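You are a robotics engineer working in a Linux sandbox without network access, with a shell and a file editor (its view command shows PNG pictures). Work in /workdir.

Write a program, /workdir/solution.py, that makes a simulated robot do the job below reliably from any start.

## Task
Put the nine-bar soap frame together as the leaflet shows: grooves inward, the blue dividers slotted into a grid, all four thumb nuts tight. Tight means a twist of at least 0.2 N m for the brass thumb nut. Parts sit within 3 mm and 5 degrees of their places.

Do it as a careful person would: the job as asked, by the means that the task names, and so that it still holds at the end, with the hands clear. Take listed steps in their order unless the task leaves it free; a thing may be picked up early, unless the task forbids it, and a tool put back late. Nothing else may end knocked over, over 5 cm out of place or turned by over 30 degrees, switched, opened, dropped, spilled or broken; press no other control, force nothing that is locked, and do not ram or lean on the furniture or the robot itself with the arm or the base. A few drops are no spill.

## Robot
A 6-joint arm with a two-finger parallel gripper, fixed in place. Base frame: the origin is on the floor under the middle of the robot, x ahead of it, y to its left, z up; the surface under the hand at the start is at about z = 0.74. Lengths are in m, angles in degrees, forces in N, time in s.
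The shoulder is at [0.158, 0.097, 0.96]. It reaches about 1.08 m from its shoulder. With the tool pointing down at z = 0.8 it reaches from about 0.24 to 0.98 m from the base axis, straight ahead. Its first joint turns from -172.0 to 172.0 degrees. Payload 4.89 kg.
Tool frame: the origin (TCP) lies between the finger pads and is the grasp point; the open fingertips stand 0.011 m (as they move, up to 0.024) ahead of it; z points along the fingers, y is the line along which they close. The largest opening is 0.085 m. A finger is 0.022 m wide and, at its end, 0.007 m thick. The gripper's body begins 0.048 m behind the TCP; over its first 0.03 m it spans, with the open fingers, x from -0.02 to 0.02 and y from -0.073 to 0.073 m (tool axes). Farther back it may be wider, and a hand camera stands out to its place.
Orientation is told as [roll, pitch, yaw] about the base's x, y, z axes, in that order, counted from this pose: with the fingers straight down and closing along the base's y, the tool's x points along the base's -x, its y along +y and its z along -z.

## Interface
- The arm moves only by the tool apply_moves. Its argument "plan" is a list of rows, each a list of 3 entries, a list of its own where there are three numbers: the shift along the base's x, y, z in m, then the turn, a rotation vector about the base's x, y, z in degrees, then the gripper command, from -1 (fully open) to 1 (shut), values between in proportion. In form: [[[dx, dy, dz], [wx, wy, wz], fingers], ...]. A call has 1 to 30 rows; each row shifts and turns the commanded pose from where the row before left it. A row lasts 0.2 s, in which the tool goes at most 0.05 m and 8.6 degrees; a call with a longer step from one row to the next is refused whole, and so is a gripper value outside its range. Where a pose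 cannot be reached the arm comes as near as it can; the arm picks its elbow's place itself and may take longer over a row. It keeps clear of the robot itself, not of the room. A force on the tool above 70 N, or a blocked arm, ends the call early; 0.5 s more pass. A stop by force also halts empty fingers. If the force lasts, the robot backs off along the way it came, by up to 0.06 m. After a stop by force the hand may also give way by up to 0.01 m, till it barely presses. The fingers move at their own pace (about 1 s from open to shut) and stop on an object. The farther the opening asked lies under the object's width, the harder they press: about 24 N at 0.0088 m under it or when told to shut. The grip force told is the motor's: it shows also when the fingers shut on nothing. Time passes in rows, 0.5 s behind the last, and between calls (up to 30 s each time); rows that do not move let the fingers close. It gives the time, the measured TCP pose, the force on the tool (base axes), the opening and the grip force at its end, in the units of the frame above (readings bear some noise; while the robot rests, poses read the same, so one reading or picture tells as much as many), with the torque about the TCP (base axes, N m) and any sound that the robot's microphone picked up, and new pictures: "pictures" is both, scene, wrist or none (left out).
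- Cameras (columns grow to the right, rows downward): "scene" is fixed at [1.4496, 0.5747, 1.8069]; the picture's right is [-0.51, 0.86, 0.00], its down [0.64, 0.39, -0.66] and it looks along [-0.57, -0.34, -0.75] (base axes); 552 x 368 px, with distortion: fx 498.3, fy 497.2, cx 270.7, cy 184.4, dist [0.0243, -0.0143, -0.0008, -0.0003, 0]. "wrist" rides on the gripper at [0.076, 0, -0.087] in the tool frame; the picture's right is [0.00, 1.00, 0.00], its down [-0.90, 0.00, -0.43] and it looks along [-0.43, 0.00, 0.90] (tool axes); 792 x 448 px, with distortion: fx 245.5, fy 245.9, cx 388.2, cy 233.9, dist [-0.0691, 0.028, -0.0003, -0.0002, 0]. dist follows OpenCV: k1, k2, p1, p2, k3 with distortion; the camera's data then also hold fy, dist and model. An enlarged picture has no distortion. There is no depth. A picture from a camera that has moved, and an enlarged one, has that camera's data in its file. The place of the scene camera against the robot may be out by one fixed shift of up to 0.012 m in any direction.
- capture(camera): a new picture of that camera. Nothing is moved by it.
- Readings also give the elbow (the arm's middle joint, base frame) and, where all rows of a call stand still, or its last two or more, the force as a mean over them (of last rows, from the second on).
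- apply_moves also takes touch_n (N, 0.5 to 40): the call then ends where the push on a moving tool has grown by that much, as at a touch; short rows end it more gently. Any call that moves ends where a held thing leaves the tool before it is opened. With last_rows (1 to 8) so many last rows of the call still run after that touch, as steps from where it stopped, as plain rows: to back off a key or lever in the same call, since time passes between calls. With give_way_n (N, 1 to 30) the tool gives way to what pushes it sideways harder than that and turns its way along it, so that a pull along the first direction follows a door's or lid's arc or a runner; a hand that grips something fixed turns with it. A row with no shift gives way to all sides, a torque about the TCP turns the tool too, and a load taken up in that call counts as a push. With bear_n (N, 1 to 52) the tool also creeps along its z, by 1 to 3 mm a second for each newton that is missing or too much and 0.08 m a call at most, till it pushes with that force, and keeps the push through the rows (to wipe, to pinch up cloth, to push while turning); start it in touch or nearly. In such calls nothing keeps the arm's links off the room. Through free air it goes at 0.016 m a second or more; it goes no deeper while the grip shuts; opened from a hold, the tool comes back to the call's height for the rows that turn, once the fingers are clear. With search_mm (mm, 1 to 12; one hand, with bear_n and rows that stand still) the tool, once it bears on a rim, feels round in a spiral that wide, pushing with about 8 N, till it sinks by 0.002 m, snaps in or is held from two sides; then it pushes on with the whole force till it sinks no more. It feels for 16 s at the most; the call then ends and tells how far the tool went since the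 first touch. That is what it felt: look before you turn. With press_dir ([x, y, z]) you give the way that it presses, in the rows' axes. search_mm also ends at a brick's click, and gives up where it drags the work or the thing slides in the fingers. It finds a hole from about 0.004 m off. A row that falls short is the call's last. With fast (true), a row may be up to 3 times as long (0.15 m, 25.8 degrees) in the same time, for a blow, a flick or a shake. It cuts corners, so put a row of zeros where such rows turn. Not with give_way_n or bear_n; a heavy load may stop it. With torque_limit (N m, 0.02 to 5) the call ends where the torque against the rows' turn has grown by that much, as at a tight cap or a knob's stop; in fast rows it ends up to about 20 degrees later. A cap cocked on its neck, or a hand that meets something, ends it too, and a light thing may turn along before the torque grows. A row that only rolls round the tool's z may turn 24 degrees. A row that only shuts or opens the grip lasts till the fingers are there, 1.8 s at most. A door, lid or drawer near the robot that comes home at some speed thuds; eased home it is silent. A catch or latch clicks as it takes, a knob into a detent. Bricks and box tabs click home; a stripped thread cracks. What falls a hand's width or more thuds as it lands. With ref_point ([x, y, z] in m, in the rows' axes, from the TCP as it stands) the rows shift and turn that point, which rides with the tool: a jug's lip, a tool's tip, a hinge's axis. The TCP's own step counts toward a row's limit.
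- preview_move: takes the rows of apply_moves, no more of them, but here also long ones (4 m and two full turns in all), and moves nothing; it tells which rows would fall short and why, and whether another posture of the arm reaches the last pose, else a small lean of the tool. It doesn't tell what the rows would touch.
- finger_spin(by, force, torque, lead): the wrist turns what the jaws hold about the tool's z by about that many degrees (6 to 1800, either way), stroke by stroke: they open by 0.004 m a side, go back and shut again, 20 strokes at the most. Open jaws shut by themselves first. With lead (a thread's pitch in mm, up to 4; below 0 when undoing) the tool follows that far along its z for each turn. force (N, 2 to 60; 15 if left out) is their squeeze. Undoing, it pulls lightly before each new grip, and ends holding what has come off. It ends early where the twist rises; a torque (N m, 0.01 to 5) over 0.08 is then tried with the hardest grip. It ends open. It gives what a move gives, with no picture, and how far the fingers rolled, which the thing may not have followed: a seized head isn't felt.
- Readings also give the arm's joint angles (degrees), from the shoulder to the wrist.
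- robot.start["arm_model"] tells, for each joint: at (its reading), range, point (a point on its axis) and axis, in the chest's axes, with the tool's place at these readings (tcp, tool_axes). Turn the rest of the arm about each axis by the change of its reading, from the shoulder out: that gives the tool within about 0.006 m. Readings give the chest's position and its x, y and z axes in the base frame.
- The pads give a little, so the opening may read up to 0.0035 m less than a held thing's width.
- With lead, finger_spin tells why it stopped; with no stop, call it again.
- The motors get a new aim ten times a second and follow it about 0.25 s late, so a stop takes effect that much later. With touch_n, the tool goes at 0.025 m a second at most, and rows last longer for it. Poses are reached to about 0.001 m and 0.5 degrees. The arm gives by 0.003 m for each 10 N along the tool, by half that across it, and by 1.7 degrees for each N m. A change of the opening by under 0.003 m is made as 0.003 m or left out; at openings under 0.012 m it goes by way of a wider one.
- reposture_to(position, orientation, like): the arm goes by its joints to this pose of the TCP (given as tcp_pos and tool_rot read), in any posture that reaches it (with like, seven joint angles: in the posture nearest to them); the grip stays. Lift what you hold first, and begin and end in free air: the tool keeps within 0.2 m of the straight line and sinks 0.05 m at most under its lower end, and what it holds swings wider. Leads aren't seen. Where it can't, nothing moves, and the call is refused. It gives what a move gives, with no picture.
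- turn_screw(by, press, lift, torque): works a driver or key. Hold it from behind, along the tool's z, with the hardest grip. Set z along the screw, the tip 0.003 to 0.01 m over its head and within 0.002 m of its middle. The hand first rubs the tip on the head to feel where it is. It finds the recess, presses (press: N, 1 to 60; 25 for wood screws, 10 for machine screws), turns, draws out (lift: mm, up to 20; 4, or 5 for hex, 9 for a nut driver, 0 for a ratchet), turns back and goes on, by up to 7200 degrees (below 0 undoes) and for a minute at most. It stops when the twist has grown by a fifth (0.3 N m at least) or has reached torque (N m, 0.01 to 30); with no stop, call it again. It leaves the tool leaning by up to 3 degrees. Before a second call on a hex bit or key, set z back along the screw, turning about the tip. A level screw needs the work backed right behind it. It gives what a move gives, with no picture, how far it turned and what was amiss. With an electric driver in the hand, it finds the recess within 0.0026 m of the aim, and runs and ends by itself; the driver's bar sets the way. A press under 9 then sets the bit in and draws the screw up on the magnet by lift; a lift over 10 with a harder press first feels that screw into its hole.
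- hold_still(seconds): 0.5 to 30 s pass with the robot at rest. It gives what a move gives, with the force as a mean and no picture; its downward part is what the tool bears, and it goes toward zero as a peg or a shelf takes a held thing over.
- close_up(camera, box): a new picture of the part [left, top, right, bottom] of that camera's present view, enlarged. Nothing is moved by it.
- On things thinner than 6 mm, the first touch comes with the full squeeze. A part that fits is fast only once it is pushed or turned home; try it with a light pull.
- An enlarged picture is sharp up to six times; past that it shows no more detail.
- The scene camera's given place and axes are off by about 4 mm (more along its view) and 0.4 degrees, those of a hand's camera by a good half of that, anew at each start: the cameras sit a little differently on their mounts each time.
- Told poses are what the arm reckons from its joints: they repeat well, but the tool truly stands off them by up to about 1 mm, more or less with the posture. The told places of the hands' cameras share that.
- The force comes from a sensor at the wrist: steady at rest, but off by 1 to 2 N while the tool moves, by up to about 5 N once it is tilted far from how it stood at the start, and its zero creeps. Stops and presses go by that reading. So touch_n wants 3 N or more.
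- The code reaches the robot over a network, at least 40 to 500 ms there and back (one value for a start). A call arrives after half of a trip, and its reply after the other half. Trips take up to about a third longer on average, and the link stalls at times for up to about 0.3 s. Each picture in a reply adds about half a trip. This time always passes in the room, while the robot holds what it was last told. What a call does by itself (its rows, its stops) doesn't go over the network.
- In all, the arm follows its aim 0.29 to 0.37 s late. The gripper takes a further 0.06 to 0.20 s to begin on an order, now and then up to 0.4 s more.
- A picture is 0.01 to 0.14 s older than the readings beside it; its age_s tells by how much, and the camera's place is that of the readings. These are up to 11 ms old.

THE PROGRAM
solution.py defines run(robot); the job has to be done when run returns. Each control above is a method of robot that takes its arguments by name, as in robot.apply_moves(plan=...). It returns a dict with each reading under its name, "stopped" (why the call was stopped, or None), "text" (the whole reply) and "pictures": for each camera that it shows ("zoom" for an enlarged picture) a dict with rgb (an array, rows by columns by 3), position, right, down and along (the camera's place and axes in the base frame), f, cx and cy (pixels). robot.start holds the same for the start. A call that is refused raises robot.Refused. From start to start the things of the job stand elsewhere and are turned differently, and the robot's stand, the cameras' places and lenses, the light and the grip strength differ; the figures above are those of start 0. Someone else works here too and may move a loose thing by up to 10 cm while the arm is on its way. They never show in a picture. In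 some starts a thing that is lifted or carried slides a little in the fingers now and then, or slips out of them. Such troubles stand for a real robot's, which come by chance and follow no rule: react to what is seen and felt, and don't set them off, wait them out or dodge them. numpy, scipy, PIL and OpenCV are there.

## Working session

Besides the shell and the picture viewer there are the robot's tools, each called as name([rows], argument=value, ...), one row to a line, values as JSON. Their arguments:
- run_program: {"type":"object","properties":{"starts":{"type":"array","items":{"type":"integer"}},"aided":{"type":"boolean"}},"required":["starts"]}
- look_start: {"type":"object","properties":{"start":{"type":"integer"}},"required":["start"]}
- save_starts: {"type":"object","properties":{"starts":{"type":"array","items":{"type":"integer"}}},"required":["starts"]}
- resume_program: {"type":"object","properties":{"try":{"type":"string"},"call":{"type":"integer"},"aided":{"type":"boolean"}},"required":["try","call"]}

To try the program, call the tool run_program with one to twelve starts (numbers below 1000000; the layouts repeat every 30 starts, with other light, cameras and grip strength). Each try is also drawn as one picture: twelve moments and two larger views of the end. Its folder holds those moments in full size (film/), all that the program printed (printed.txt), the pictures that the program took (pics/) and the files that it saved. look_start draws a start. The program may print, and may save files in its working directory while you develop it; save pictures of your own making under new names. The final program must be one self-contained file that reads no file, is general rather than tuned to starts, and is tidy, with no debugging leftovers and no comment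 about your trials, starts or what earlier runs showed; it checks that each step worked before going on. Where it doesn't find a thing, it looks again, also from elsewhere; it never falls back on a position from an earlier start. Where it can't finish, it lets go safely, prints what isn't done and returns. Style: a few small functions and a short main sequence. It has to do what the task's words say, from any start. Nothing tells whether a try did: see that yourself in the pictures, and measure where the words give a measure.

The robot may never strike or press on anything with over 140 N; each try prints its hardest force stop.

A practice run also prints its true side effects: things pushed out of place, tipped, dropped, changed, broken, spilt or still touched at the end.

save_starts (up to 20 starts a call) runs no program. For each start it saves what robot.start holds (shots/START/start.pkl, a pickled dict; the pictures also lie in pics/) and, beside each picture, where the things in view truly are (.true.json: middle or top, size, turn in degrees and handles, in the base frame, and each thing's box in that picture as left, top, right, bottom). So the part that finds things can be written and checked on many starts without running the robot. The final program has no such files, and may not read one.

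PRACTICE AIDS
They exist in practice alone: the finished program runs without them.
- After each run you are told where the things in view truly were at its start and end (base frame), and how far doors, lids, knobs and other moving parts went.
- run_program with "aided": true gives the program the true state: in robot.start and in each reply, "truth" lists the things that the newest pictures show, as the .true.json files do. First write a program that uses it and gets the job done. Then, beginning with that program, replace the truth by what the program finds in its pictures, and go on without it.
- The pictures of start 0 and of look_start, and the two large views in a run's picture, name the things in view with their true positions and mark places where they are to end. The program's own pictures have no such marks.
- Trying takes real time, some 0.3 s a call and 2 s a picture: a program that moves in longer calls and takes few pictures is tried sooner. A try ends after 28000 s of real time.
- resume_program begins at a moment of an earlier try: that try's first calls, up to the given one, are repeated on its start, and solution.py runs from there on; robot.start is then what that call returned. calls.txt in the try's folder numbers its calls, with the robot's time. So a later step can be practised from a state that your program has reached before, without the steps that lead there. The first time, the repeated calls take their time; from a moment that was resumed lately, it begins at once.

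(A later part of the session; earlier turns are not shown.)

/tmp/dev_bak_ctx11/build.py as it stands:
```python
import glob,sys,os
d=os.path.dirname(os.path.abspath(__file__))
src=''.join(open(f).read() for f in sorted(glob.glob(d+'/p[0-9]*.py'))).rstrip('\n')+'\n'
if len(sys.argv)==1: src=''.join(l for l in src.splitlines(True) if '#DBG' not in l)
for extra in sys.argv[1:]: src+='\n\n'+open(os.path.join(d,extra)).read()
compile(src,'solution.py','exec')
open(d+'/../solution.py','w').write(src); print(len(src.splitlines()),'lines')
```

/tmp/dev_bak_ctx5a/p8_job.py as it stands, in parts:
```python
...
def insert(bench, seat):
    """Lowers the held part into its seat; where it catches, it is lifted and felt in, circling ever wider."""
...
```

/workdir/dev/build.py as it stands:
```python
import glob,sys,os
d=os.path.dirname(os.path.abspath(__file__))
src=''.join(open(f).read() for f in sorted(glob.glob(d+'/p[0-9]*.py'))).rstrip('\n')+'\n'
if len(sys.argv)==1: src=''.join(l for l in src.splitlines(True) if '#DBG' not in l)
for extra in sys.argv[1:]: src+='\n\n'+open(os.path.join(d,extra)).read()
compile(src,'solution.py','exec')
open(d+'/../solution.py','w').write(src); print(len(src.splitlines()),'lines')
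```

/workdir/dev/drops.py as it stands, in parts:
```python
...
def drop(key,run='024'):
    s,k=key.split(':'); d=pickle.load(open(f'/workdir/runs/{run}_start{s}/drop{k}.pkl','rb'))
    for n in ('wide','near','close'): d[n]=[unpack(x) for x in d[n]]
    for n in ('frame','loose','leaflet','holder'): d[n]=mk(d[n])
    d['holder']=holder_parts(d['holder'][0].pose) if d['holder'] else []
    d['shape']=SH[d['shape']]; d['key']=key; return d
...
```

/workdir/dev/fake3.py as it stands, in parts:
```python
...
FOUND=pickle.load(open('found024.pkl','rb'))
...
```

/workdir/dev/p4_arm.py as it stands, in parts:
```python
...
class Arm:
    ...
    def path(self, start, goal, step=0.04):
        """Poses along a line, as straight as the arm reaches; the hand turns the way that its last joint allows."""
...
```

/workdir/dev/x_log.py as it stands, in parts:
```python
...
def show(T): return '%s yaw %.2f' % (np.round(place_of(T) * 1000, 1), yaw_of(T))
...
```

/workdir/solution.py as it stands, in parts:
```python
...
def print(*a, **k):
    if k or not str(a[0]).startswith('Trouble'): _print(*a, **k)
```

```bash
cd /workdir/dev; export OMP_NUM_THREADS=1 OPENBLAS_NUM_THREADS=1; time python3 fake3.py 2>&1 | cut -c1-230
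```

```text
ok   0:0 long wall at[-97  28  46] up[ 0.1 -0.   1. ] r0.73: >1 |  1s
ok   0:1 end wall at[101  10   7] up[-0. -1.  0.] r0.54: (0,0,36)r9c145w50 >132 (0,0,-30)r20c31w15 >1 |  10s
ok   0:2 end wall at[255 197  -8] up[ 0.  1. -0.] r0.38: (0,8,-30)r7c152w50 >132 (0,0,-30)r20c31w15 >1 | leafheld 3(take end wall) 8s
ok   0:3 thumb nut at[197  80  -3] up[-0.  -0.4 -0.9] r0.43: (0,0,35)r4c158w26 >136 (8,0,55)r9c35w26 >44 |  6s
ok   0:4 thumb nut at[165 -53  -1] up[-0.8 -0.6 -0. ] r0.49: DRAG([14, -89], 0) (8,0,60)r16c34w26 >43 |  6s
ok   0:5 thumb nut at[129 -57  23] up[-0.  0.  1.] r0.53: (0,0,0)r2c50w26 |  4s
ok   6:0 long wall at[187 -34  -6] up[-0. -1.  0.] r0.92: (0,4,-36)r3c182w50 >132 (0,0,-24)r20c32w20 >1 |  9s
ok   6:1 long wall at[291  -1  -6] up[ 0. -1.  0.] r1.03: DRAG([-89, 12], 40) (0,4,30)r9c148w50 >132 (0,0,24)r20c31w20 >1 |  8s
ok   6:2 end wall at[-68  -1   8] up[ 0.  1. -0.] r0.67: (0,0,30)r9c145w50 >133 (0,0,36)r13c32w15 >1 |  10s
ok   6:3 end wall at[-68  -1   8] up[ 0. -1.  0.] r0.67: (0,0,30)r9c145w50 >133 (0,0,-30)r20c32w15 >1 |  10s
FAIL 6:4 thumb nut at[101  11   8] up[ 0. -0.  1.] r0.84: the thumb nut lay where  |  5s
FAIL 6:5 thumb nut at[126 -14   8] up[0. 0. 1.] r0.86: the thumb nut lay where  |  5s
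FAIL 6:6 thumb nut at[ 62 -24   8] up[-0. -0.  1.] r0.80: the thumb nut lay where  |  6s
ok   9:0 long divider at[-197    2   25] up[-0.  0.  1.] r0.56: (85,0,0)r5c26w3 | held-loose -1(take long divider) 3s
ok   9:1 long divider at[-8 24 59] up[-0.3 -0.   1. ] r0.74: L |  1s
FAIL 9:2 short divider at[-234   -1   25] up[-0. -0.  1.] r0.53: the short divider lay wh |  1s
ok   9:3 thumb nut at[ 58 123  -8] up[-0.  0.  1.] r0.80: (0,0,-10)r6c10w26 |  2s
ok   9:4 thumb nut at[-159  162   -8] up[-0.  0.  1.] r0.59:  |  1s
ok   9:5 thumb nut at[-106  146   -8] up[-0.  0. -1.] r0.64: (0,0,-30)r9c145w26 >163 (8,0,55)r9c35w26 >43 |  7s
ok   12:0 end wall at[-127   -3   32] up[0.3 0.9 0. ] r0.54: (0,0,48)r16c137w50 >132 (0,0,36)r13c31w15 >1 |  8s
ok   12:1 end wall at[-83 -11  51] up[0.3 0.  0.9] r0.58: >1 |  1s
ok   12:2 thumb nut at[ 50 150  -8] up[-0. -0.  1.] r0.74:  |  1s
ok   16:0 end wall at[-122 -152   -9] up[-0. -1. -0.] r0.78: (30,8,48)r7c157w50 >133 (0,0,-18)r20c31w15 >0 |  11s
ok   16:1 end wall at[-69  -2  49] up[ 0.3 -0.1  0.9] r0.63: >0 |  1s
ok   16:2 thumb nut at[143 143  -8] up[-0. -0. -1.] r0.51: (0,0,-35)r9c145w26 >172 (8,0,55)r9c35w26 >44 |  10s
ok   16:3 thumb nut at[212 -11  -8] up[-0. -0.  1.] r0.68:  |  1s
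FAIL 16:4 thumb nut at[-51  49   8] up[0. 0. 1.] r0.57: the thumb nut lay where  |  6s
ok   18:0 long divider at[-189  -59   25] up[-0.  0.  1.] r0.85:  |  0s
ok   18:1 short divider at[-182  -87   24] up[-0. -0.  1.] r0.87:  |  0s
ok   18:2 thumb nut at[-49 133  -9] up[-0.  0.  1.] r0.62:  |  1s
ok   18:3 thumb nut at[ 58 118  -9] up[-0. -0. -1.] r0.57: (0,0,-30)r5c157w26 >174 (8,0,55)r9c35w26 >42 | hand 4(set_down long wall[ 57. 124.  60.]) 14s
ok   18:4 thumb nut at[ 11 166  -9] up[-0. -0.  1.] r0.56:  |  1s
ok   19:0 long wall at[128  23  25] up[-0.  0.  1.] r0.59:  |  0s
ok   19:1 long wall at[219  48  -6] up[-0. -1.  0.] r0.56: (0,0,48)r9c145w50 >132 (0,0,30)r20c31w20 >0 |  6s
ok   19:2 end wall at[-116  -28    7] up[-0.  1. -0.] r0.72: (0,0,42)r9c145w50 >132 (0,0,36)r13c31w15 >0 |  8s
ok   19:3 end wall at[ 106 -114    5] up[-0.1  1.  -0.2] r0.73: (-45,-8,-30)r3c187w50 >132 (0,0,-30)r20c31w15 >0 |  10s
ok   19:4 thumb nut at[143 135   0] up[-0.7  0.6 -0.3] r0.48: (8,0,30)r8c144w26 >142 (8,0,55)r9c35w26 >45 |  9s
ok   19:5 thumb nut at[-97 119  -8] up[0. 0. 1.] r0.58: (0,0,10)r5c18w26 | held-fitted 3(lower_nut thumb nut) 2s
ok   25:0 end wall at[-251 -111   -9] up[ 0. -1. -0.] r0.47: (-15,4,-30)r6c152w50 >132 (0,0,36)r13c31w15 >1 |  7s
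ok   25:1 end wall at[-33 -35   7] up[0. 1. 0.] r0.68: (-45,-8,-30)r4c178w50 >132 (0,0,-30)r20c31w15 >1 |  10s
ok   25:2 thumb nut at[  93 -151   -4] up[-0.   0.6  0.8] r0.82: (8,0,5)r12c14w26 >43 (0,0,-5)r9c5w26 | hand 3(set_down long wall[230.  17.  30.]) 3s
ok   25:3 thumb nut at[-52  61   8] up[-0. -0.  1.] r0.66: DRAG([2, 90], 20) |  15s
ok   25:4 thumb nut at[ 41 121  -8] up[ 0.  0. -1.] r0.76: (0,0,-30)r5c160w26 >165 (8,0,55)r7c36w26 >44 |  12s
ok   27:0 long divider at[-2 26 58] up[ 0.2 -0.   1. ] r0.75: L |  1s
ok   27:1 long divider at[-199  -11   10] up[ 0. -1.  0.] r0.55: (-15,0,-18)r2c306w64 >148 (-15,35,0)r9c47w3 L |  4s
27:2 not found
ok   27:3 short divider at[-174   13   34] up[ 0.3 -1.   0.1] r0.57: (52,-50,0)r3c85w3 L |  1s
real	2m6.257s
user	4m5.888s
sys	0m0.632s
```

```bash
cd /workdir/dev; export OMP_NUM_THREADS=1 OPENBLAS_NUM_THREADS=1; cat > /tmp/t.py <<'EOF'
import sys; sys.path.insert(0,'/workdir/dev')
from fake3 import *
d=drop('9:2'); 
for p in d['loose']: print(p.shape.name, show(p.pose))
print('found',show(FOUND['9:2']))
for p in d['holder']: print(p.shape.name, show(p.pose))
EOF
python3 /tmp/t.py; python3 build.py x_log.py
```

```text
short divider [ 581.76 -113.46  812.  ] yaw 97.01 rp [0. 0.]
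thumb nut [958.19  35.94 756.  ] yaw 0.00 rp [-0.  0.]
thumb nut [644.25  50.8  756.  ] yaw -0.00 rp [-0. -0.]
thumb nut [792.78  49.29 756.  ] yaw -0.00 rp [-0. -0.]
thumb nut [571.6   40.97 756.  ] yaw 0.00 rp [-0. -0.]
found [ 573.07 -111.74  813.54] yaw -85.66 rp [-0.    0.05]
holder's floor [ 614.24 -109.61  748.  ] yaw 96.95 rp [0. 0.]
holder's rail [ 621.02 -165.2   764.  ] yaw 96.95 rp [0. 0.]
holder's rail [607.46 -54.02 764.  ] yaw 96.95 rp [0. 0.]
1986 lines
```

run_program(starts=[60,61,62,63,64,65,66,67,68,69,70,71], aided=false)

```text
start 60: the program ran to its end; ended at 1450 s after 388 calls; force stops 0; side effects: none; picture: runs/031_start60/film.png
truly, at the start (base frame, m): frame base middle [0.694, 0.068, 0.779], turned 177.0 degrees; long wall middle [0.903, 0.129, 0.765], turned 93.0 degrees; end wall middle [0.893, -0.103, 0.765], turned 176.0 degrees; long divider strip middle [0.485, 0.083, 0.78], turned -94.0 degrees; short divider strip middle [0.418, 0.088, 0.78], turned -94.0 degrees; long wall middle [1.004, 0.155, 0.765], turned 68.0 degrees; end wall middle [0.422, -0.074, 0.765], turned 11.0 degrees; long divider strip middle [0.451, 0.086, 0.78], turned -94.0 degrees; short divider strip middle [0.384, 0.091, 0.78], turned -94.0 degrees; brass thumb nut middle [0.743, 0.214, 0.748], turned -160.0 degrees; brass thumb nut middle [0.446, 0.251, 0.748], turned 159.0 degrees; brass thumb nut middle [0.576, 0.263, 0.748], turned 24.0 degrees; brass thumb nut middle [0.509, 0.245, 0.748], turned 71.0 degrees; divider holder middle [0.434, 0.087, 0.752], turned 176.0 degrees; leaflet middle [0.652, -0.242, 0.873], turned -179.0 degrees
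truly, at the end (base frame, m): frame base middle [0.694, 0.069, 0.779], turned 177.0 degrees; long wall middle [0.689, -0.019, 0.781], turned -3.0 degrees; end wall middle [0.582, 0.076, 0.781], turned -93.0 degrees; long divider strip middle [0.696, 0.095, 0.788], turned -4.0 degrees; short divider strip middle [0.659, 0.071, 0.788], turned -93.0 degrees; long wall middle [0.699, 0.157, 0.781], turned 177.0 degrees; end wall middle [0.807, 0.062, 0.781], turned 87.0 degrees; long divider strip middle [0.693, 0.044, 0.788], turned 176.0 degrees; short divider strip middle [0.729, 0.068, 0.788], turned -93.0 degrees; brass thumb nut middle [0.83, 0.149, 0.814], turned 170.0 degrees; brass thumb nut middle [0.819, -0.027, 0.814], turned 100.0 degrees; brass thumb nut middle [0.558, -0.011, 0.814], turned -39.0 degrees; brass thumb nut middle [0.568, 0.164, 0.814], turned 32.0 degrees; leaflet middle [0.652, -0.242, 0.873], turned -179.0 degrees; divider holder middle [0.436, 0.087, 0.752], turned 176.0 degrees; rose clay soap bar middle [1.129, 0.06, 0.77], turned -178.0 degrees
The frame is together, and all four thumb nuts are tight.

start 61: the program ran to its end; ended at 1510 s after 404 calls; force stops 0; side effects: none; picture: runs/031_start61/film.png
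truly, at the start (base frame, m): frame base middle [0.785, 0.023, 0.779], turned -179.0 degrees; long wall middle [0.974, 0.051, 0.765], turned 90.0 degrees; end wall middle [0.941, -0.14, 0.765], turned 2.0 degrees; long divider strip middle [0.593, 0.037, 0.78], turned -97.0 degrees; short divider strip middle [0.526, 0.045, 0.78], turned -97.0 degrees; long wall middle [1.131, 0.044, 0.765], turned 98.0 degrees; end wall middle [0.601, -0.104, 0.765], turned 178.0 degrees; long divider strip middle [0.559, 0.041, 0.78], turned -97.0 degrees; short divider strip middle [0.493, 0.049, 0.78], turned -97.0 degrees; brass thumb nut middle [1.059, 0.06, 0.748], turned -146.0 degrees; brass thumb nut middle [0.882, 0.176, 0.748], turned -16.0 degrees; brass thumb nut middle [0.714, 0.209, 0.748], turned -41.0 degrees; brass thumb nut middle [0.562, 0.212, 0.748], turned 3.0 degrees; leaflet middle [0.759, -0.294, 0.873], turned 173.0 degrees; divider holder middle [0.542, 0.043, 0.752], turned 173.0 degrees
truly, at the end (base frame, m): frame base middle [0.785, 0.024, 0.779], turned -179.0 degrees; long wall middle [0.786, -0.064, 0.781], turned 1.0 degrees; end wall middle [0.898, 0.024, 0.781], turned 91.0 degrees; long divider strip middle [0.785, 0.05, 0.788], turned 0.0 degrees; short divider strip middle [0.75, 0.024, 0.788], turned -89.0 degrees; long wall middle [0.784, 0.112, 0.781], turned -179.0 degrees; end wall middle [0.672, 0.023, 0.781], turned -89.0 degrees; long divider strip middle [0.786, -0.003, 0.788], turned -180.0 degrees; short divider strip middle [0.82, 0.024, 0.788], turned -89.0 degrees; brass thumb nut middle [0.917, -0.063, 0.814], turned 179.0 degrees; brass thumb nut middle [0.915, 0.113, 0.814], turned -50.0 degrees; brass thumb nut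 middle [0.653, 0.11, 0.814], turned -75.0 degrees; brass thumb nut middle [0.655, -0.066, 0.814], turned -30.0 degrees; divider holder middle [0.545, 0.042, 0.752], turned 173.0 degrees; leaflet middle [0.759, -0.294, 0.873], turned 173.0 degrees
The frame is together, and all four thumb nuts are tight.

start 62: the program ran to its end; ended at 1612 s after 387 calls; force stops 0; side effects: none; picture: runs/031_start62/film.png
truly, at the start (base frame, m): frame base middle [0.728, 0.042, 0.779], turned 180.0 degrees; long wall middle [0.95, 0.072, 0.765], turned 87.0 degrees; end wall middle [1.072, -0.086, 0.765], turned 79.0 degrees; long divider strip middle [0.53, 0.037, 0.78], turned -90.0 degrees; short divider strip middle [0.463, 0.037, 0.78], turned -90.0 degrees; long wall middle [1.01, 0.04, 0.765], turned 90.0 degrees; end wall middle [0.609, -0.106, 0.765], turned 175.0 degrees; long divider strip middle [0.496, 0.037, 0.78], turned -90.0 degrees; short divider strip middle [0.429, 0.037, 0.78], turned -90.0 degrees; brass thumb nut middle [0.777, -0.102, 0.748], turned 120.0 degrees; brass thumb nut middle [0.836, 0.205, 0.748], turned -143.0 degrees; brass thumb nut middle [0.542, 0.216, 0.748], turned -71.0 degrees; brass thumb nut middle [0.727, 0.204, 0.748], turned 82.0 degrees; leaflet middle [0.724, -0.26, 0.873], turned -176.0 degrees; divider holder middle [0.479, 0.037, 0.752], turned -180.0 degrees
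truly, at the end (base frame, m): frame base middle [0.728, 0.043, 0.779], turned 180.0 degrees; long wall middle [0.728, -0.045, 0.781], turned 0.0 degrees; end wall middle [0.841, 0.042, 0.781], turned 90.0 degrees; long divider strip middle [0.729, 0.069, 0.788], turned -1.0 degrees; short divider strip middle [0.694, 0.043, 0.788], turned -90.0 degrees; long wall middle [0.729, 0.131, 0.781], turned 180.0 degrees; end wall middle [0.616, 0.044, 0.781], turned -90.0 degrees; long divider strip middle [0.729, 0.017, 0.788], turned 180.0 degrees; short divider strip middle [0.764, 0.044, 0.788], turned -90.0 degrees; brass thumb nut middle [0.858, -0.046, 0.814], turned 104.0 degrees; brass thumb nut middle [0.859, 0.13, 0.814], turned 163.0 degrees; brass thumb nut middle [0.596, -0.045, 0.814], turned -130.0 degrees; brass thumb nut middle [0.597, 0.131, 0.814], turned 44.0 degrees; leaflet middle [0.724, -0.26, 0.873], turned -176.0 degrees; divider holder middle [0.481, 0.037, 0.752], turned -180.0 degrees
The frame is together, and all four thumb nuts are tight.

start 63: the program ran to its end; ended at 1639 s after 429 calls; force stops 0; side effects: none; picture: runs/031_start63/film.png
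truly, at the start (base frame, m): frame base middle [0.74, 0.047, 0.779], turned 180.0 degrees; long wall middle [1.104, 0.024, 0.765], turned -92.0 degrees; end wall middle [0.765, -0.116, 0.765], turned -8.0 degrees; long divider strip middle [0.55, 0.111, 0.78], turned -96.0 degrees; short divider strip middle [0.483, 0.117, 0.78], turned -96.0 degrees; long wall middle [1.042, 0.036, 0.765], turned 82.0 degrees; end wall middle [0.515, -0.101, 0.765], turned 4.0 degrees; long divider strip middle [0.516, 0.114, 0.78], turned -96.0 degrees; short divider strip middle [0.449, 0.121, 0.78], turned -96.0 degrees; brass thumb nut middle [0.967, 0.051, 0.748], turned 167.0 degrees; brass thumb nut middle [0.833, 0.196, 0.748], turned -23.0 degrees; brass thumb nut middle [0.929, 0.203, 0.748], turned -33.0 degrees; brass thumb nut middle [0.924, -0.065, 0.748], turned 41.0 degrees; leaflet middle [0.78, -0.319, 0.873], turned 176.0 degrees; divider holder middle [0.499, 0.116, 0.752], turned 174.0 degrees
truly, at the end (base frame, m): frame base middle [0.74, 0.047, 0.779], turned 180.0 degrees; long wall middle [0.741, 0.136, 0.781], turned 180.0 degrees; end wall middle [0.628, 0.047, 0.781], turned -90.0 degrees; long divider strip middle [0.742, 0.073, 0.788], turned 0.0 degrees; short divider strip middle [0.706, 0.047, 0.788], turned -90.0 degrees; long wall middle [0.741, -0.041, 0.781], turned 0.0 degrees; end wall middle [0.854, 0.047, 0.781], turned 90.0 degrees; long divider strip middle [0.742, 0.021, 0.788], turned 0.0 degrees; short divider strip middle [0.776, 0.048, 0.788], turned -90.0 degrees; brass thumb nut middle [0.609, -0.041, 0.814], turned 135.0 degrees; brass thumb nut middle [0.871, 0.135, 0.814], turned -61.0 degrees; brass thumb nut middle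 [0.609, 0.135, 0.814], turned -84.0 degrees; brass thumb nut middle [0.871, -0.041, 0.814], turned 16.0 degrees; divider holder middle [0.502, 0.116, 0.752], turned 174.0 degrees; leaflet middle [0.78, -0.319, 0.873], turned 176.0 degrees
Trouble: the long divider is no longer in the hand
The frame is together, and all four thumb nuts are tight.

start 64: the program ran to its end; ended at 1442 s after 381 calls; force stops 0; side effects: none; picture: runs/031_start64/film.png
truly, at the start (base frame, m): frame base middle [0.79, 0.047, 0.779], turned 180.0 degrees; long wall middle [1.001, 0.067, 0.765], turned 92.0 degrees; end wall middle [0.857, -0.106, 0.765], turned -1.0 degrees; long divider strip middle [0.596, 0.051, 0.78], turned -99.0 degrees; short divider strip middle [0.53, 0.062, 0.78], turned -99.0 degrees; long wall middle [1.076, 0.061, 0.765], turned 76.0 degrees; end wall middle [0.579, -0.124, 0.765], turned -8.0 degrees; long divider strip middle [0.562, 0.057, 0.78], turned -99.0 degrees; short divider strip middle [0.496, 0.067, 0.78], turned -99.0 degrees; brass thumb nut middle [0.768, 0.198, 0.748], turned -169.0 degrees; brass thumb nut middle [0.701, 0.208, 0.748], turned 100.0 degrees; brass thumb nut middle [0.853, 0.206, 0.748], turned 1.0 degrees; brass thumb nut middle [0.581, 0.231, 0.748], turned 140.0 degrees; leaflet middle [0.789, -0.287, 0.873], turned 173.0 degrees; divider holder middle [0.546, 0.059, 0.752], turned 171.0 degrees
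truly, at the end (base frame, m): frame base middle [0.79, 0.047, 0.779], turned 180.0 degrees; long wall middle [0.791, -0.04, 0.781], turned 0.0 degrees; end wall middle [0.904, 0.048, 0.781], turned 90.0 degrees; long divider strip middle [0.791, 0.074, 0.788], turned 0.0 degrees; short divider strip middle [0.756, 0.048, 0.788], turned -90.0 degrees; long wall middle [0.791, 0.136, 0.781], turned 180.0 degrees; end wall middle [0.679, 0.048, 0.781], turned -90.0 degrees; long divider strip middle [0.791, 0.021, 0.788], turned 180.0 degrees; short divider strip middle [0.826, 0.048, 0.788], turned -90.0 degrees; brass thumb nut middle [0.659, 0.136, 0.814], turned 174.0 degrees; brass thumb nut middle [0.659, -0.04, 0.814], turned 87.0 degrees; brass thumb nut middle [0.921, 0.135, 0.814], turned -43.0 degrees; brass thumb nut middle [0.921, -0.041, 0.814], turned 91.0 degrees; divider holder middle [0.548, 0.059, 0.752], turned 171.0 degrees; leaflet middle [0.789, -0.287, 0.873], turned 173.0 degrees
The frame is together, and all four thumb nuts are tight.

start 65: the program ran to its end; ended at 1914 s after 557 calls; force stops 0; side effects: none; picture: runs/031_start65/film.png
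truly, at the start (base frame, m): frame base middle [0.756, -0.099, 0.779], turned 179.0 degrees; long wall middle [0.941, -0.094, 0.765], turned 90.0 degrees; end wall middle [0.979, -0.201, 0.765], turned -91.0 degrees; long divider strip middle [0.546, -0.098, 0.78], turned -90.0 degrees; short divider strip middle [0.479, -0.098, 0.78], turned -90.0 degrees; long wall middle [1.061, -0.116, 0.765], turned 109.0 degrees; end wall middle [0.521, -0.25, 0.765], turned -3.0 degrees; long divider strip middle [0.512, -0.098, 0.78], turned -90.0 degrees; short divider strip middle [0.445, -0.098, 0.78], turned -90.0 degrees; brass thumb nut middle [0.719, 0.066, 0.748], turned -41.0 degrees; brass thumb nut middle [0.713, -0.248, 0.748], turned 172.0 degrees; brass thumb nut middle [0.564, 0.048, 0.748], turned -140.0 degrees; brass thumb nut middle [0.628, 0.061, 0.748], turned -100.0 degrees
truly, at the end (base frame, m): frame base middle [0.756, -0.099, 0.779], turned 179.0 degrees; long wall middle [0.755, -0.187, 0.781], turned -1.0 degrees; end wall middle [0.87, -0.102, 0.781], turned 89.0 degrees; long divider strip middle [0.757, -0.126, 0.788], turned 179.0 degrees; short divider strip middle [0.722, -0.098, 0.788], turned -91.0 degrees; long wall middle [0.759, -0.01, 0.781], turned 179.0 degrees; end wall middle [0.644, -0.097, 0.781], turned -92.0 degrees; long divider strip middle [0.758, -0.074, 0.788], turned -1.0 degrees; short divider strip middle [0.791, -0.1, 0.788], turned -91.0 degrees; brass thumb nut middle [0.889, -0.014, 0.814], turned -77.0 degrees; brass thumb nut middle [0.623, -0.184, 0.814], turned 140.0 degrees; brass thumb nut middle [0.885, -0.19, 0.814], turned -122.0 degrees; brass thumb nut middle [0.627, -0.008, 0.814], turned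 -128.0 degrees; leaflet middle [0.694, -0.395, 0.873], turned 178.0 degrees; divider holder middle [0.497, -0.098, 0.752], turned 180.0 degrees; rose clay soap bar middle [1.181, -0.02, 0.77], turned 178.0 degrees
Trouble: the thumb nut is no longer where it was seen
The frame is together, and all four thumb nuts are tight.

start 66: the program ran to its end; ended at 1993 s after 519 calls; force stops 0; side effects: none; picture: runs/031_start66/film.png
truly, at the start (base frame, m): frame base middle [0.795, 0.003, 0.779], turned -175.0 degrees; long wall middle [1.002, -0.016, 0.765], turned 92.0 degrees; end wall middle [0.839, -0.181, 0.765], turned -21.0 degrees; long divider strip middle [0.58, -0.007, 0.78], turned -81.0 degrees; short divider strip middle [0.514, -0.018, 0.78], turned -81.0 degrees; long wall middle [1.054, 0.029, 0.765], turned 87.0 degrees; end wall middle [0.649, -0.18, 0.765], turned -158.0 degrees; long divider strip middle [0.546, -0.013, 0.78], turned -81.0 degrees; short divider strip middle [0.48, -0.024, 0.78], turned -81.0 degrees; brass thumb nut middle [0.831, 0.178, 0.748], turned 92.0 degrees; brass thumb nut middle [0.895, 0.17, 0.748], turned 93.0 degrees; brass thumb nut middle [0.568, 0.151, 0.748], turned -60.0 degrees; brass thumb nut middle [0.639, 0.153, 0.748], turned 118.0 degrees; divider holder middle [0.53, -0.015, 0.752], turned -171.0 degrees
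truly, at the end (base frame, m): frame base middle [0.795, 0.003, 0.779], turned -175.0 degrees; long wall middle [0.803, -0.086, 0.781], turned 5.0 degrees; end wall middle [0.908, 0.011, 0.781], turned 95.0 degrees; long divider strip middle [0.793, 0.028, 0.788], turned 5.0 degrees; short divider strip middle [0.761, 0.0, 0.788], turned -85.0 degrees; long wall middle [0.788, 0.09, 0.781], turned 5.0 degrees; end wall middle [0.683, -0.007, 0.781], turned -85.0 degrees; long divider strip middle [0.798, -0.024, 0.788], turned -175.0 degrees; short divider strip middle [0.831, 0.005, 0.788], turned -85.0 degrees; brass thumb nut middle [0.932, -0.074, 0.814], turned 13.0 degrees; brass thumb nut middle [0.918, 0.101, 0.814], turned 37.0 degrees; brass thumb nut middle [0.671, -0.096, 0.814], turned -111.0 degrees; brass thumb nut middle [0.657, 0.079, 0.814], turned 84.0 degrees; divider holder middle [0.532, -0.015, 0.752], turned -171.0 degrees; leaflet middle [0.788, -0.346, 0.873], turned -179.0 degrees
Trouble: the long wall is no longer in the hand
Trouble: the long wall is no longer in the hand
Trouble: the long wall lay where it could not be grasped
Trouble: the thumb nut is no longer in the hand
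The frame is together, and all four thumb nuts are tight.

start 67: the program ran to its end; ended at 2110 s after 593 calls; force stops 0; side effects: none; picture: runs/031_start67/film.png
truly, at the start (base frame, m): frame base middle [0.817, 0.056, 0.779], turned -169.0 degrees; long wall middle [1.033, 0.042, 0.765], turned -94.0 degrees; end wall middle [0.913, -0.113, 0.765], turned 5.0 degrees; long divider strip middle [0.588, -0.036, 0.78], turned -79.0 degrees; short divider strip middle [0.523, -0.049, 0.78], turned -79.0 degrees; long wall middle [1.106, -0.024, 0.765], turned -83.0 degrees; end wall middle [0.729, -0.127, 0.765], turned -22.0 degrees; long divider strip middle [0.555, -0.043, 0.78], turned -79.0 degrees; short divider strip middle [0.489, -0.056, 0.78], turned -79.0 degrees; brass thumb nut middle [0.527, 0.1, 0.748], turned 43.0 degrees; brass thumb nut middle [0.823, 0.22, 0.748], turned 88.0 degrees; brass thumb nut middle [0.606, 0.184, 0.748], turned -74.0 degrees; brass thumb nut middle [0.475, 0.201, 0.748], turned -35.0 degrees
truly, at the end (base frame, m): frame base middle [0.817, 0.056, 0.779], turned -169.0 degrees; long wall middle [0.833, -0.031, 0.781], turned 10.0 degrees; end wall middle [0.928, 0.077, 0.781], turned 100.0 degrees; long divider strip middle [0.822, 0.031, 0.788], turned -169.0 degrees; short divider strip middle [0.783, 0.05, 0.788], turned -80.0 degrees; long wall middle [0.801, 0.143, 0.781], turned -169.0 degrees; end wall middle [0.706, 0.036, 0.781], turned -80.0 degrees; long divider strip middle [0.813, 0.082, 0.788], turned 11.0 degrees; short divider strip middle [0.852, 0.063, 0.788], turned -80.0 degrees; brass thumb nut middle [0.962, -0.007, 0.814], turned 25.0 degrees; brass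 thumb nut middle [0.929, 0.166, 0.814], turned 64.0 degrees; brass thumb nut middle [0.672, 0.118, 0.814], turned -88.0 degrees; brass thumb nut middle [0.704, -0.055, 0.814], turned -83.0 degrees; leaflet middle [0.829, -0.302, 0.873], turned -176.0 degrees; divider holder middle [0.543, -0.046, 0.752], turned -171.0 degrees; rose clay soap bar middle [1.231, 0.13, 0.77], turned 178.0 degrees
Trouble: the thumb nut is no longer where it was seen
Trouble: the arm was stopped on its way: stopped in row 9: the held thing left the tool; the commanded pose is now the measured one
Trouble: the thumb nut is no longer where it was seen
The frame is together, and all four thumb nuts are tight.

start 68: the program ran to its end; ended at 1506 s after 359 calls; force stops 0; side effects: none; picture: runs/031_start68/film.png
truly, at the start (base frame, m): frame base middle [0.707, -0.115, 0.779], turned -180.0 degrees; long wall middle [1.005, -0.1, 0.765], turned 84.0 degrees; end wall middle [0.777, -0.26, 0.765], turned 0.0 degrees; long divider strip middle [0.526, -0.15, 0.78], turned -93.0 degrees; short divider strip middle [0.459, -0.146, 0.78], turned -93.0 degrees; long wall middle [0.934, -0.169, 0.765], turned 89.0 degrees; end wall middle [0.656, -0.308, 0.765], turned 177.0 degrees; long divider strip middle [0.492, -0.148, 0.78], turned -93.0 degrees; short divider strip middle [0.425, -0.144, 0.78], turned -93.0 degrees; brass thumb nut middle [0.586, 0.025, 0.748], turned 104.0 degrees; brass thumb nut middle [0.81, 0.024, 0.748], turned 92.0 degrees; brass thumb nut middle [0.44, -0.005, 0.748], turned -109.0 degrees; brass thumb nut middle [0.759, 0.035, 0.748], turned -57.0 degrees
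truly, at the end (base frame, m): frame base middle [0.707, -0.115, 0.779], turned -180.0 degrees; long wall middle [0.706, -0.027, 0.781], turned -180.0 degrees; end wall middle [0.82, -0.115, 0.781], turned 91.0 degrees; long divider strip middle [0.707, -0.089, 0.788], turned 0.0 degrees; short divider strip middle [0.672, -0.115, 0.788], turned -89.0 degrees; long wall middle [0.708, -0.203, 0.781], turned 0.0 degrees; end wall middle [0.595, -0.115, 0.781], turned -89.0 degrees; long divider strip middle [0.708, -0.141, 0.788], turned -180.0 degrees; short divider strip middle [0.742, -0.115, 0.788], turned -90.0 degrees; brass thumb nut middle [0.575, -0.028, 0.814], turned 67.0 degrees; brass thumb nut middle [0.837, -0.026, 0.814], turned 58.0 degrees; brass thumb nut middle [0.576, -0.204, 0.814], turned -151.0 degrees; brass thumb nut middle [0.838, -0.202, 0.814], turned -109.0 degrees; divider holder middle [0.477, -0.147, 0.752], turned 177.0 degrees; leaflet middle [0.74, -0.445, 0.873], turned 177.0 degrees; rose clay soap bar middle [1.129, -0.14, 0.77], turned -178.0 degrees
The frame is together, and all four thumb nuts are tight.

start 69: the program ran to its end; ended at 1576 s after 396 calls; force stops 0; side effects: none; picture: runs/031_start69/film.png
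truly, at the start (base frame, m): frame base middle [0.852, -0.107, 0.779], turned -180.0 degrees; long wall middle [1.049, -0.13, 0.765], turned 93.0 degrees; end wall middle [0.886, -0.326, 0.765], turned -10.0 degrees; long divider strip middle [0.648, -0.105, 0.78], turned -83.0 degrees; short divider strip middle [0.581, -0.112, 0.78], turned -83.0 degrees; long wall middle [1.103, -0.19, 0.765], turned -86.0 degrees; end wall middle [0.685, -0.328, 0.765], turned 164.0 degrees; long divider strip middle [0.614, -0.109, 0.78], turned -83.0 degrees; short divider strip middle [0.547, -0.116, 0.78], turned -83.0 degrees; brass thumb nut middle [0.96, 0.035, 0.748], turned -110.0 degrees; brass thumb nut middle [0.573, 0.042, 0.748], turned 49.0 degrees; brass thumb nut middle [0.646, 0.052, 0.748], turned 24.0 degrees; brass thumb nut middle [0.794, 0.05, 0.748], turned -64.0 degrees; divider holder middle [0.597, -0.11, 0.752], turned -173.0 degrees
truly, at the end (base frame, m): frame base middle [0.808, -0.106, 0.779], turned -180.0 degrees; long wall middle [0.808, -0.194, 0.781], turned 1.0 degrees; end wall middle [0.694, -0.106, 0.781], turned -90.0 degrees; long divider strip middle [0.807, -0.079, 0.788], turned 0.0 degrees; short divider strip middle [0.772, -0.106, 0.788], turned -89.0 degrees; long wall middle [0.807, -0.018, 0.781], turned -180.0 degrees; end wall middle [0.92, -0.105, 0.781], turned 90.0 degrees; long divider strip middle [0.808, -0.131, 0.788], turned -180.0 degrees; short divider strip middle [0.842, -0.106, 0.788], turned -90.0 degrees; brass thumb nut middle [0.938, -0.017, 0.814], turned -151.0 degrees; brass thumb nut middle [0.94, -0.193, 0.814], turned 5.0 degrees; brass thumb nut middle [0.678, -0.195, 0.814], turned -28.0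 degrees; brass thumb nut middle [0.676, -0.019, 0.814], turned -87.0 degrees; divider holder middle [0.595, -0.108, 0.752], turned -178.0 degrees; leaflet middle [0.884, -0.478, 0.873], turned 180.0 degrees
The frame is together, and all four thumb nuts are tight.

start 70: the program ran to its end; ended at 1685 s after 429 calls; force stops 0; side effects: none; picture: runs/031_start70/film.png
truly, at the start (base frame, m): frame base middle [0.653, 0.29, 0.779], turned 134.0 degrees; long wall middle [0.539, 0.442, 0.765], turned -140.0 degrees; end wall middle [0.81, 0.403, 0.765], turned 129.0 degrees; long divider strip middle [0.77, 0.133, 0.78], turned 48.0 degrees; short divider strip middle [0.819, 0.088, 0.78], turned 48.0 degrees; long wall middle [0.521, 0.531, 0.765], turned -132.0 degrees; end wall middle [0.763, 0.36, 0.765], turned 136.0 degrees; long divider strip middle [0.795, 0.11, 0.78], turned 48.0 degrees; short divider strip middle [0.844, 0.065, 0.78], turned 48.0 degrees; brass thumb nut middle [0.341, 0.452, 0.748], turned 143.0 degrees; brass thumb nut middle [0.645, 0.041, 0.748], turned -32.0 degrees; brass thumb nut middle [0.543, 0.188, 0.748], turned 56.0 degrees; brass thumb nut middle [0.689, 0.001, 0.748], turned -136.0 degrees
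truly, at the end (base frame, m): frame base middle [0.653, 0.29, 0.779], turned 134.0 degrees; long wall middle [0.717, 0.351, 0.781], turned 134.0 degrees; end wall middle [0.732, 0.209, 0.781], turned 43.0 degrees; long divider strip middle [0.673, 0.308, 0.788], turned 133.0 degrees; short divider strip middle [0.678, 0.265, 0.788], turned 43.0 degrees; long wall middle [0.589, 0.23, 0.781], turned -46.0 degrees; end wall middle [0.576, 0.372, 0.781], turned -137.0 degrees; long divider strip middle [0.635, 0.272, 0.788], turned 134.0 degrees; short divider strip middle [0.63, 0.316, 0.788], turned 44.0 degrees; brass thumb nut middle [0.626, 0.445, 0.814], turned 99.0 degrees; brass thumb nut middle [0.807, 0.257, 0.814], turned -52.0 degrees; brass thumb nut middle [0.68, 0.135, 0.814], turned 76.0 degrees; brass thumb nut middle [0.499, 0.324, 0.814], turned -125.0 degrees; divider holder middle [0.805, 0.1, 0.752], turned -42.0 degrees; leaflet middle [0.912, 0.521, 0.873], turned -47.0 degrees
Trouble: the end wall is no longer in the hand
The frame is together, and all four thumb nuts are tight.

start 71: the program ran to its end; ended at 1533 s after 459 calls; force stops 0; side effects: none; picture: runs/031_start71/film.png
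truly, at the start (base frame, m): frame base middle [0.726, -0.046, 0.779], turned -180.0 degrees; long wall middle [0.948, -0.056, 0.765], turned 97.0 degrees; end wall middle [1.096, -0.075, 0.765], turned -78.0 degrees; long divider strip middle [0.521, -0.076, 0.78], turned -85.0 degrees; short divider strip middle [0.455, -0.081, 0.78], turned -85.0 degrees; long wall middle [1.01, -0.142, 0.765], turned -87.0 degrees; end wall middle [0.689, -0.207, 0.765], turned 2.0 degrees; long divider strip middle [0.488, -0.079, 0.78], turned -85.0 degrees; short divider strip middle [0.421, -0.084, 0.78], turned -85.0 degrees; brass thumb nut middle [0.489, 0.081, 0.748], turned 164.0 degrees; brass thumb nut middle [0.903, 0.123, 0.748], turned 162.0 degrees; brass thumb nut middle [0.82, 0.118, 0.748], turned -77.0 degrees; brass thumb nut middle [0.439, 0.059, 0.748], turned 170.0 degrees; divider holder middle [0.471, -0.08, 0.752], turned -175.0 degrees; leaflet middle [0.746, -0.403, 0.873], turned 171.0 degrees
truly, at the end (base frame, m): frame base middle [0.738, 0.141, 0.779], turned -142.0 degrees; long wall middle [0.793, 0.072, 0.781], turned 38.0 degrees; end wall middle [0.651, 0.071, 0.781], turned -52.0 degrees; long divider strip middle [0.755, 0.12, 0.788], turned -141.0 degrees; short divider strip middle [0.711, 0.119, 0.788], turned -52.0 degrees; long wall middle [0.683, 0.211, 0.781], turned -142.0 degrees; end wall middle [0.827, 0.211, 0.781], turned 128.0 degrees; long divider strip middle [0.722, 0.161, 0.788], turned 38.0 degrees; short divider strip middle [0.766, 0.162, 0.788], turned -52.0 degrees; brass thumb nut middle [0.58, 0.129, 0.814], turned 178.0 degrees; brass thumb nut middle [0.785, 0.292, 0.814], turned 152.0 degrees; brass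 thumb nut middle [0.749, 0.234, 0.764], turned -7.0 degrees; brass thumb nut middle [0.69, -0.009, 0.814], turned 167.0 degrees
Trouble: the arm was stopped on its way: stopped in row 10: the held thing left the tool; the commanded pose is now the measured one
Trouble: the thumb nut lay where it could not be grasped
Trouble: the thumb nut lay where it could not be grasped
Trouble: the thumb nut lay where it could not be grasped
Trouble: the thumb nut lay where it could not be grasped
Trouble: the thumb nut lay where it could not be grasped
Stopped: the thumb nuts are not all in place. Not done: the thumb nuts
```

```bash
cd /workdir; cat f.sh; grep -n "TROUBLE\|STOP\|SOUND\|drag\|found\|approach thumb" runs/031_start71/log.txt | cut -c1-220; echo; grep -n "TROUBLE\|STOP\|SOUND\|drag\|found\|approach\|set down" runs/031_start66/log.txt | cut -c1-220
```

```text
#!/bin/bash
# ./f.sh RUN_startK from to [width]
grep -v -E 'settle|frame \[|check |TRUE held|\] grip|search|^\[[0-9]+\]     |soap|lifted|outline|spin' runs/$1/log.txt | awk -v a=$2 -v b=$3 '{n=substr($1,2)+0} n>=a && n<=b' | cut -c1-${4:-170}
182:[238] approach thumb nut (0, 0, 0) room 9 cost 1 1.0 [820.7 117.1 756. ] yaw -0.00 [ 0.09  1.08 -0.  ] -0.0 w 26
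184:[241] approach thumb nut (0, 0, 0) room 9 cost 1 1.0 [820.7 117.  756. ] yaw 0.00 [-0.01 -0.06  0.  ] 0.0 w 26
188:[246] STOP stopped in row 10: the held thing left the tool; the commanded pose is now the measured one [0.8561, 0.0424, 0.8597] 0.0
189:[246] TROUBLE the arm was stopped on its way: stopped in row 10: the held thing left the tool; the commanded pose is now the measured one
205:[264] found thumb nut [782.46  -1.32 767.22] [  9.25 -39.04 -60.35] 
207:[267] approach thumb nut (0, 0, 0) room 9 cost 1 1.0 [903.6 122.3 756. ] yaw -0.00 [ 0.32  1.29 -0.  ] -0.0 w 26
209:[270] approach thumb nut (0, 0, 0) room 9 cost 1 1.0 [903.7 122.3 756. ] yaw 0.00 [ 0.09 -0.06 -0.  ] 0.0 w 26
231:[295] approach thumb nut (0, 0, 0) room 9 cost 1 1.0 [489.5  80.7 756. ] yaw -0.00 [-0.56 -0.08 -0.  ] -0.0 w 26
233:[300] approach thumb nut (0, 0, 0) room 9 cost 1 1.0 [489.4  80.9 756. ] yaw 0.00 [-0.11  0.14 -0.  ] 0.0 w 26
256:[327] approach thumb nut (0, 0, 0) room 9 cost 1 1.0 [438.7  59.2 756. ] yaw 0.00 [-0.18 -0.27  0.  ] 0.0 w 26
258:[330] approach thumb nut (0, 0, 0) room 9 cost 1 1.0 [438.5  59.1 756. ] yaw 0.00 [-0.2  -0.09  0.  ] 0.0 w 26
282:[362] drag [0.02 0.01 0.  ] [ 0.78 -0.    0.81] (119.99999999999997, array([20., -0.,  0.]))
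285:[367]   dragged [0.798, 0.0048, 0.7952] [-18.7, -7.0, 10.2] None
287:[368] TROUBLE the thumb nut lay where it could not be grasped
304:[386] found thumb nut [783.67   0.55 764.  ] [0. 0. 0.] 
306:[386] drag [-0.    0.09  0.  ] [0.78 0.   0.8 ] (-30.00000000000003, array([-20.,  -0.,   0.]))
309:[391]   dragged [0.7852, 0.086, 0.7972] [0.1, -17.9, 10.0] None
311:[392] TROUBLE the thumb nut lay where it could not be grasped
329:[410] found thumb nut [788.97  73.47 764.  ] [ 0.  0. -0.] 
331:[410] drag [0.   0.09 0.  ] [0.79 0.07 0.8 ] (-59.999999999999986, array([-20.,  -0.,   0.]))
334:[415]   dragged [0.7919, 0.1595, 0.7951] [-2.8, -10.6, 10.6] None
336:[416] TROUBLE the thumb nut lay where it could not be grasped
354:[434] found thumb nut [791.15 151.47 764.  ] [0. 0. 0.] 
356:[434] drag [-0.05  0.08  0.  ] [0.79 0.15 0.8 ] (29.999999999999996, array([0., 0., 0.]))
359:[439]   dragged [0.7491, 0.2286, 0.7791] [7.4, -0.9, 7.9] None
361:[440] TROUBLE the thumb nut lay where it could not be grasped
379:[458] found thumb nut [749.2  233.68 764.  ] [ 0.  0. -0.] 
381:[458] TROUBLE the thumb nut lay where it could not be grasped

10:[22] approach long wall (0, -8, 0) room 12 cost 8 1.0 [1001.   -16.5  790. ] yaw 91.82 [-0.21  0.68  0.  ] 0.01 w 20
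12:[25] approach long wall (0, -8, 0) room 12 cost 8 0.93 [1000.8  -17.1  790. ] yaw 91.87 [-0.24 -0.56 -0.  ] 0.06 w 20
23:[50] approach long wall (0, 20, 0) room 20 cost 20 1.0 [1053.3   28.3  790. ] yaw 87.03 [-0.06  0.97  0.  ] -0.03 w 20
25:[55] approach long wall (0, 20, 0) room 20 cost 20 0.97 [1053.2   28.8  790. ] yaw 87.05 [-0.14  0.53  0.  ] 0.02 w 20
27:[57] STOP stopped in row 6: the held thing left the tool; the commanded pose is now the measured one [1.0502, 0.0283, 0.8319] 0.0
29:[57] TROUBLE the long wall is no longer in the hand
34:[75] found long wall [1070.23   26.7   765.  ] [-0.   -0.   86.89] 
36:[78] approach long wall (0, 24, 0) room 20 cost 24 1.0 [1070.3   27.5  790. ] yaw 87.06 [0.06 0.81 0.  ] 0.16 w 20
38:[82] approach long wall (0, 24, 0) room 20 cost 24 0.99 [1070.   28.  790.] yaw 86.99 [-0.25  0.48  0.  ] -0.07 w 20
40:[84] STOP stopped in row 9: the held thing left the tool; the commanded pose is now the measured one [1.0622, 0.0275, 0.8474] 0.0
42:[84] TROUBLE the long wall is no longer in the hand
47:[102] found long wall [1047.4    29.39  750.  ] [-70.2  -67.84  67.84] 
49:[102] drag [-0.05 -0.03  0.  ] [1.05 0.03 0.79] (-149.99999999999997, array([ 0., 20.,  0.]))
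51:[107]   dragged [0.9976, 0.0023, 0.7857] [3.8, 1.3, 9.4] None
53:[108] TROUBLE the long wall lay where it could not be grasped
58:[126] found long wall [995.87   1.04 750.  ] [ 68.31 -70.78 -70.78] 
60:[128] approach long wall (0, -8, 30) room 9 cost 151 1.0 [970.8   2.7 750. ] yaw -92.00 [-0.05  0.74  0.  ] 0.04 w 50
62:[136] approach long wall (0, -8, 30) room 9 cost 151 1.0 [970.7   2.5 750. ] yaw -91.99 [-0.12 -0.2  -0.  ] 0.0 w 50
66:[139] set down long wall 132 [794.72   2.45 901.64] [-15.39  89.05  15.39]
71:[147] approach long wall (0, 0, -24) room 20 cost 31 1 [818.6   9.9 901. ] yaw -139.91 [0. 0. 0.] 0.0 w 20
73:[150] approach long wall (0, 0, -24) room 20 cost 31 1 [818.6   9.9 901. ] yaw -139.91 [0. 0. 0.] 0.0 w 20
77:[153] set down long wall 1 [794.71   2.44 781.64] [  -0.01   -0.01 -160.39]
81:[160] approach long wall (0, 0, 0) room 20 cost 0 1.0 [795.2   2.2 806. ] yaw 19.30 [-0.3  -0.55  0.  ] -0.31 w 20
83:[164] approach long wall (0, 0, 0) room 20 cost 0 1.0 [795.    2.1 806. ] yaw 19.31 [-0.22 -0.08  0.  ] 0.0 w 20
87:[167] set down long wall 1 [794.71   2.44 781.64] [-0.01  0.01 19.61]
90:[173] approach long wall (0, 0, 0) room 20 cost 0 1.0 [795.8   3.1 806. ] yaw 19.71 [1.07 0.63 0.  ] 0.1 w 20
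92:[176] approach long wall (0, 0, 0) room 20 cost 0 1.0 [796.2   3.1 806. ] yaw 19.69 [0.45 0.06 0.  ] -0.02 w 20
109:[199] approach end wall (0, 0, 0) room 20 cost 0 1.0 [ 648.4 -180.3  790. ] yaw -158.28 [ 0.18 -0.89 -0.  ] 0.01 w 15
111:[204] approach end wall (0, 0, 0) room 20 cost 0 0.96 [ 648.7 -180.1  790. ] yaw -158.28 [ 0.3   0.14 -0.  ] 0.0 w 15
124:[228] approach end wall (0, 0, 0) room 20 cost 0 1.0 [ 839.1 -181.1  790. ] yaw -21.42 [ 0.42  0.03 -0.  ] 0.06 w 15
126:[235] approach end wall (0, 0, 0) room 20 cost 0 0.96 [ 838.9 -180.7  790. ] yaw -21.35 [-0.21  0.46 -0.  ] 0.08 w 15
149:[261] approach long divider (-15, 0, 0) room 11 cost 3 0.67 [579.6  -7.1 812. ] yaw 99.32 [-0.25 -0.58  0.  ] 0.06 w 3
151:[265] approach long divider (-15, 0, 0) room 11 cost 3 1.0 [579.6  -6.9 812. ] yaw 99.28 [-0.01  0.18  0.  ] -0.04 w 3
165:[284] approach long divider (-15, 0, 0) room 10 cost 4 1.0 [545.9 -12.9 812. ] yaw 99.27 [-0.33 -1.01  0.  ] -0.0 w 3
167:[287] approach long divider (-15, 0, 0) room 10 cost 4 1.0 [545.8 -13.6 812. ] yaw 99.34 [-0.12 -0.64 -0.  ] 0.07 w 3
195:[309] approach short divider (0, 0, 0) room 11 cost 0 1.0 [514.4 -18.1 812. ] yaw 99.34 [-0.7  -1.08  0.  ] 0.07 w 3
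197:[313] approach short divider (0, 0, 0) room 11 cost 0 1.0 [514.6 -18.2 812. ] yaw 99.33 [ 0.19 -0.1  -0.  ] -0.0 w 3
213:[330] approach short divider (0, 0, 0) room 20 cost 0 1.0 [481.  -23.6 812. ] yaw 99.03 [-0.55 -1.24 -0.  ] -0.28 w 3
215:[333] approach short divider (0, 0, 0) room 20 cost 0 1.0 [481.3 -23.6 812. ] yaw 99.01 [ 0.38 -0.04 -0.  ] -0.02 w 3
249:[354] approach thumb nut (0, 0, 0) room 9 cost 1 1.0 [895.  169.3 756. ] yaw 0.00 [-0.3   0.72 -0.  ] 0.0 w 26
251:[359] approach thumb nut (0, 0, 0) room 9 cost 1 1.0 [894.8 169.5 756. ] yaw 0.00 [-0.21  0.15 -0.  ] 0.0 w 26
267:[373] STOP stopped in row 20: it sank and bears again, or is held from two sides; the commanded pose is now the measured one [0.9179, 0.1008, 0.8368] 0.0252
275:[387] approach thumb nut (0, 0, 0) room 9 cost 1 1.0 [639.1 153.3 756. ] yaw -0.00 [-0.97  0.41 -0.  ] -0.0 w 26
277:[391] approach thumb nut (0, 0, 0) room 9 cost 1 1.0 [638.9 153.3 756. ] yaw -0.00 [-0.11 -0.04 -0.  ] 0.0 w 26
300:[420] approach thumb nut (0, 0, 0) room 9 cost 1 1.0 [830.8 177.  756. ] yaw 0.00 [-0.21  0.5  -0.  ] 0.0 w 26
302:[423] approach thumb nut (0, 0, 0) room 9 cost 1 1.0 [830.4 177.2 756. ] yaw 0.00 [-0.35  0.16 -0.  ] 0.0 w 26
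326:[453] approach thumb nut (0, 0, 0) room 9 cost 1 1.0 [567.9 150.5 756. ] yaw -0.00 [-1.11 -0.39 -0.  ] -0.0 w 26
328:[460] approach thumb nut (0, 0, 0) room 9 cost 1 1.0 [567.9 150.4 756. ] yaw -0.00 [ 0.05 -0.13 -0.  ] -0.0 w 26
330:[462] STOP stopped in row 6: the held thing left the tool; the commanded pose is now the measured one [0.5674, 0.1505, 0.796] 0.0
332:[462] TROUBLE the thumb nut is no longer in the hand
349:[480] found thumb nut [570.45 149.12 748.  ] [0. 0. 0.] 
351:[482] approach thumb nut (0, 0, 0) room 9 cost 2 1.0 [570.  149.4 756. ] yaw 0.00 [-0.42  0.27 -0.  ] 0.0 w 26
353:[486] approach thumb nut (0, 0, 0) room 9 cost 2 1.0 [570.  149.3 756. ] yaw -0.00 [ 0.02 -0.11 -0.  ] -0.0 w 26
```

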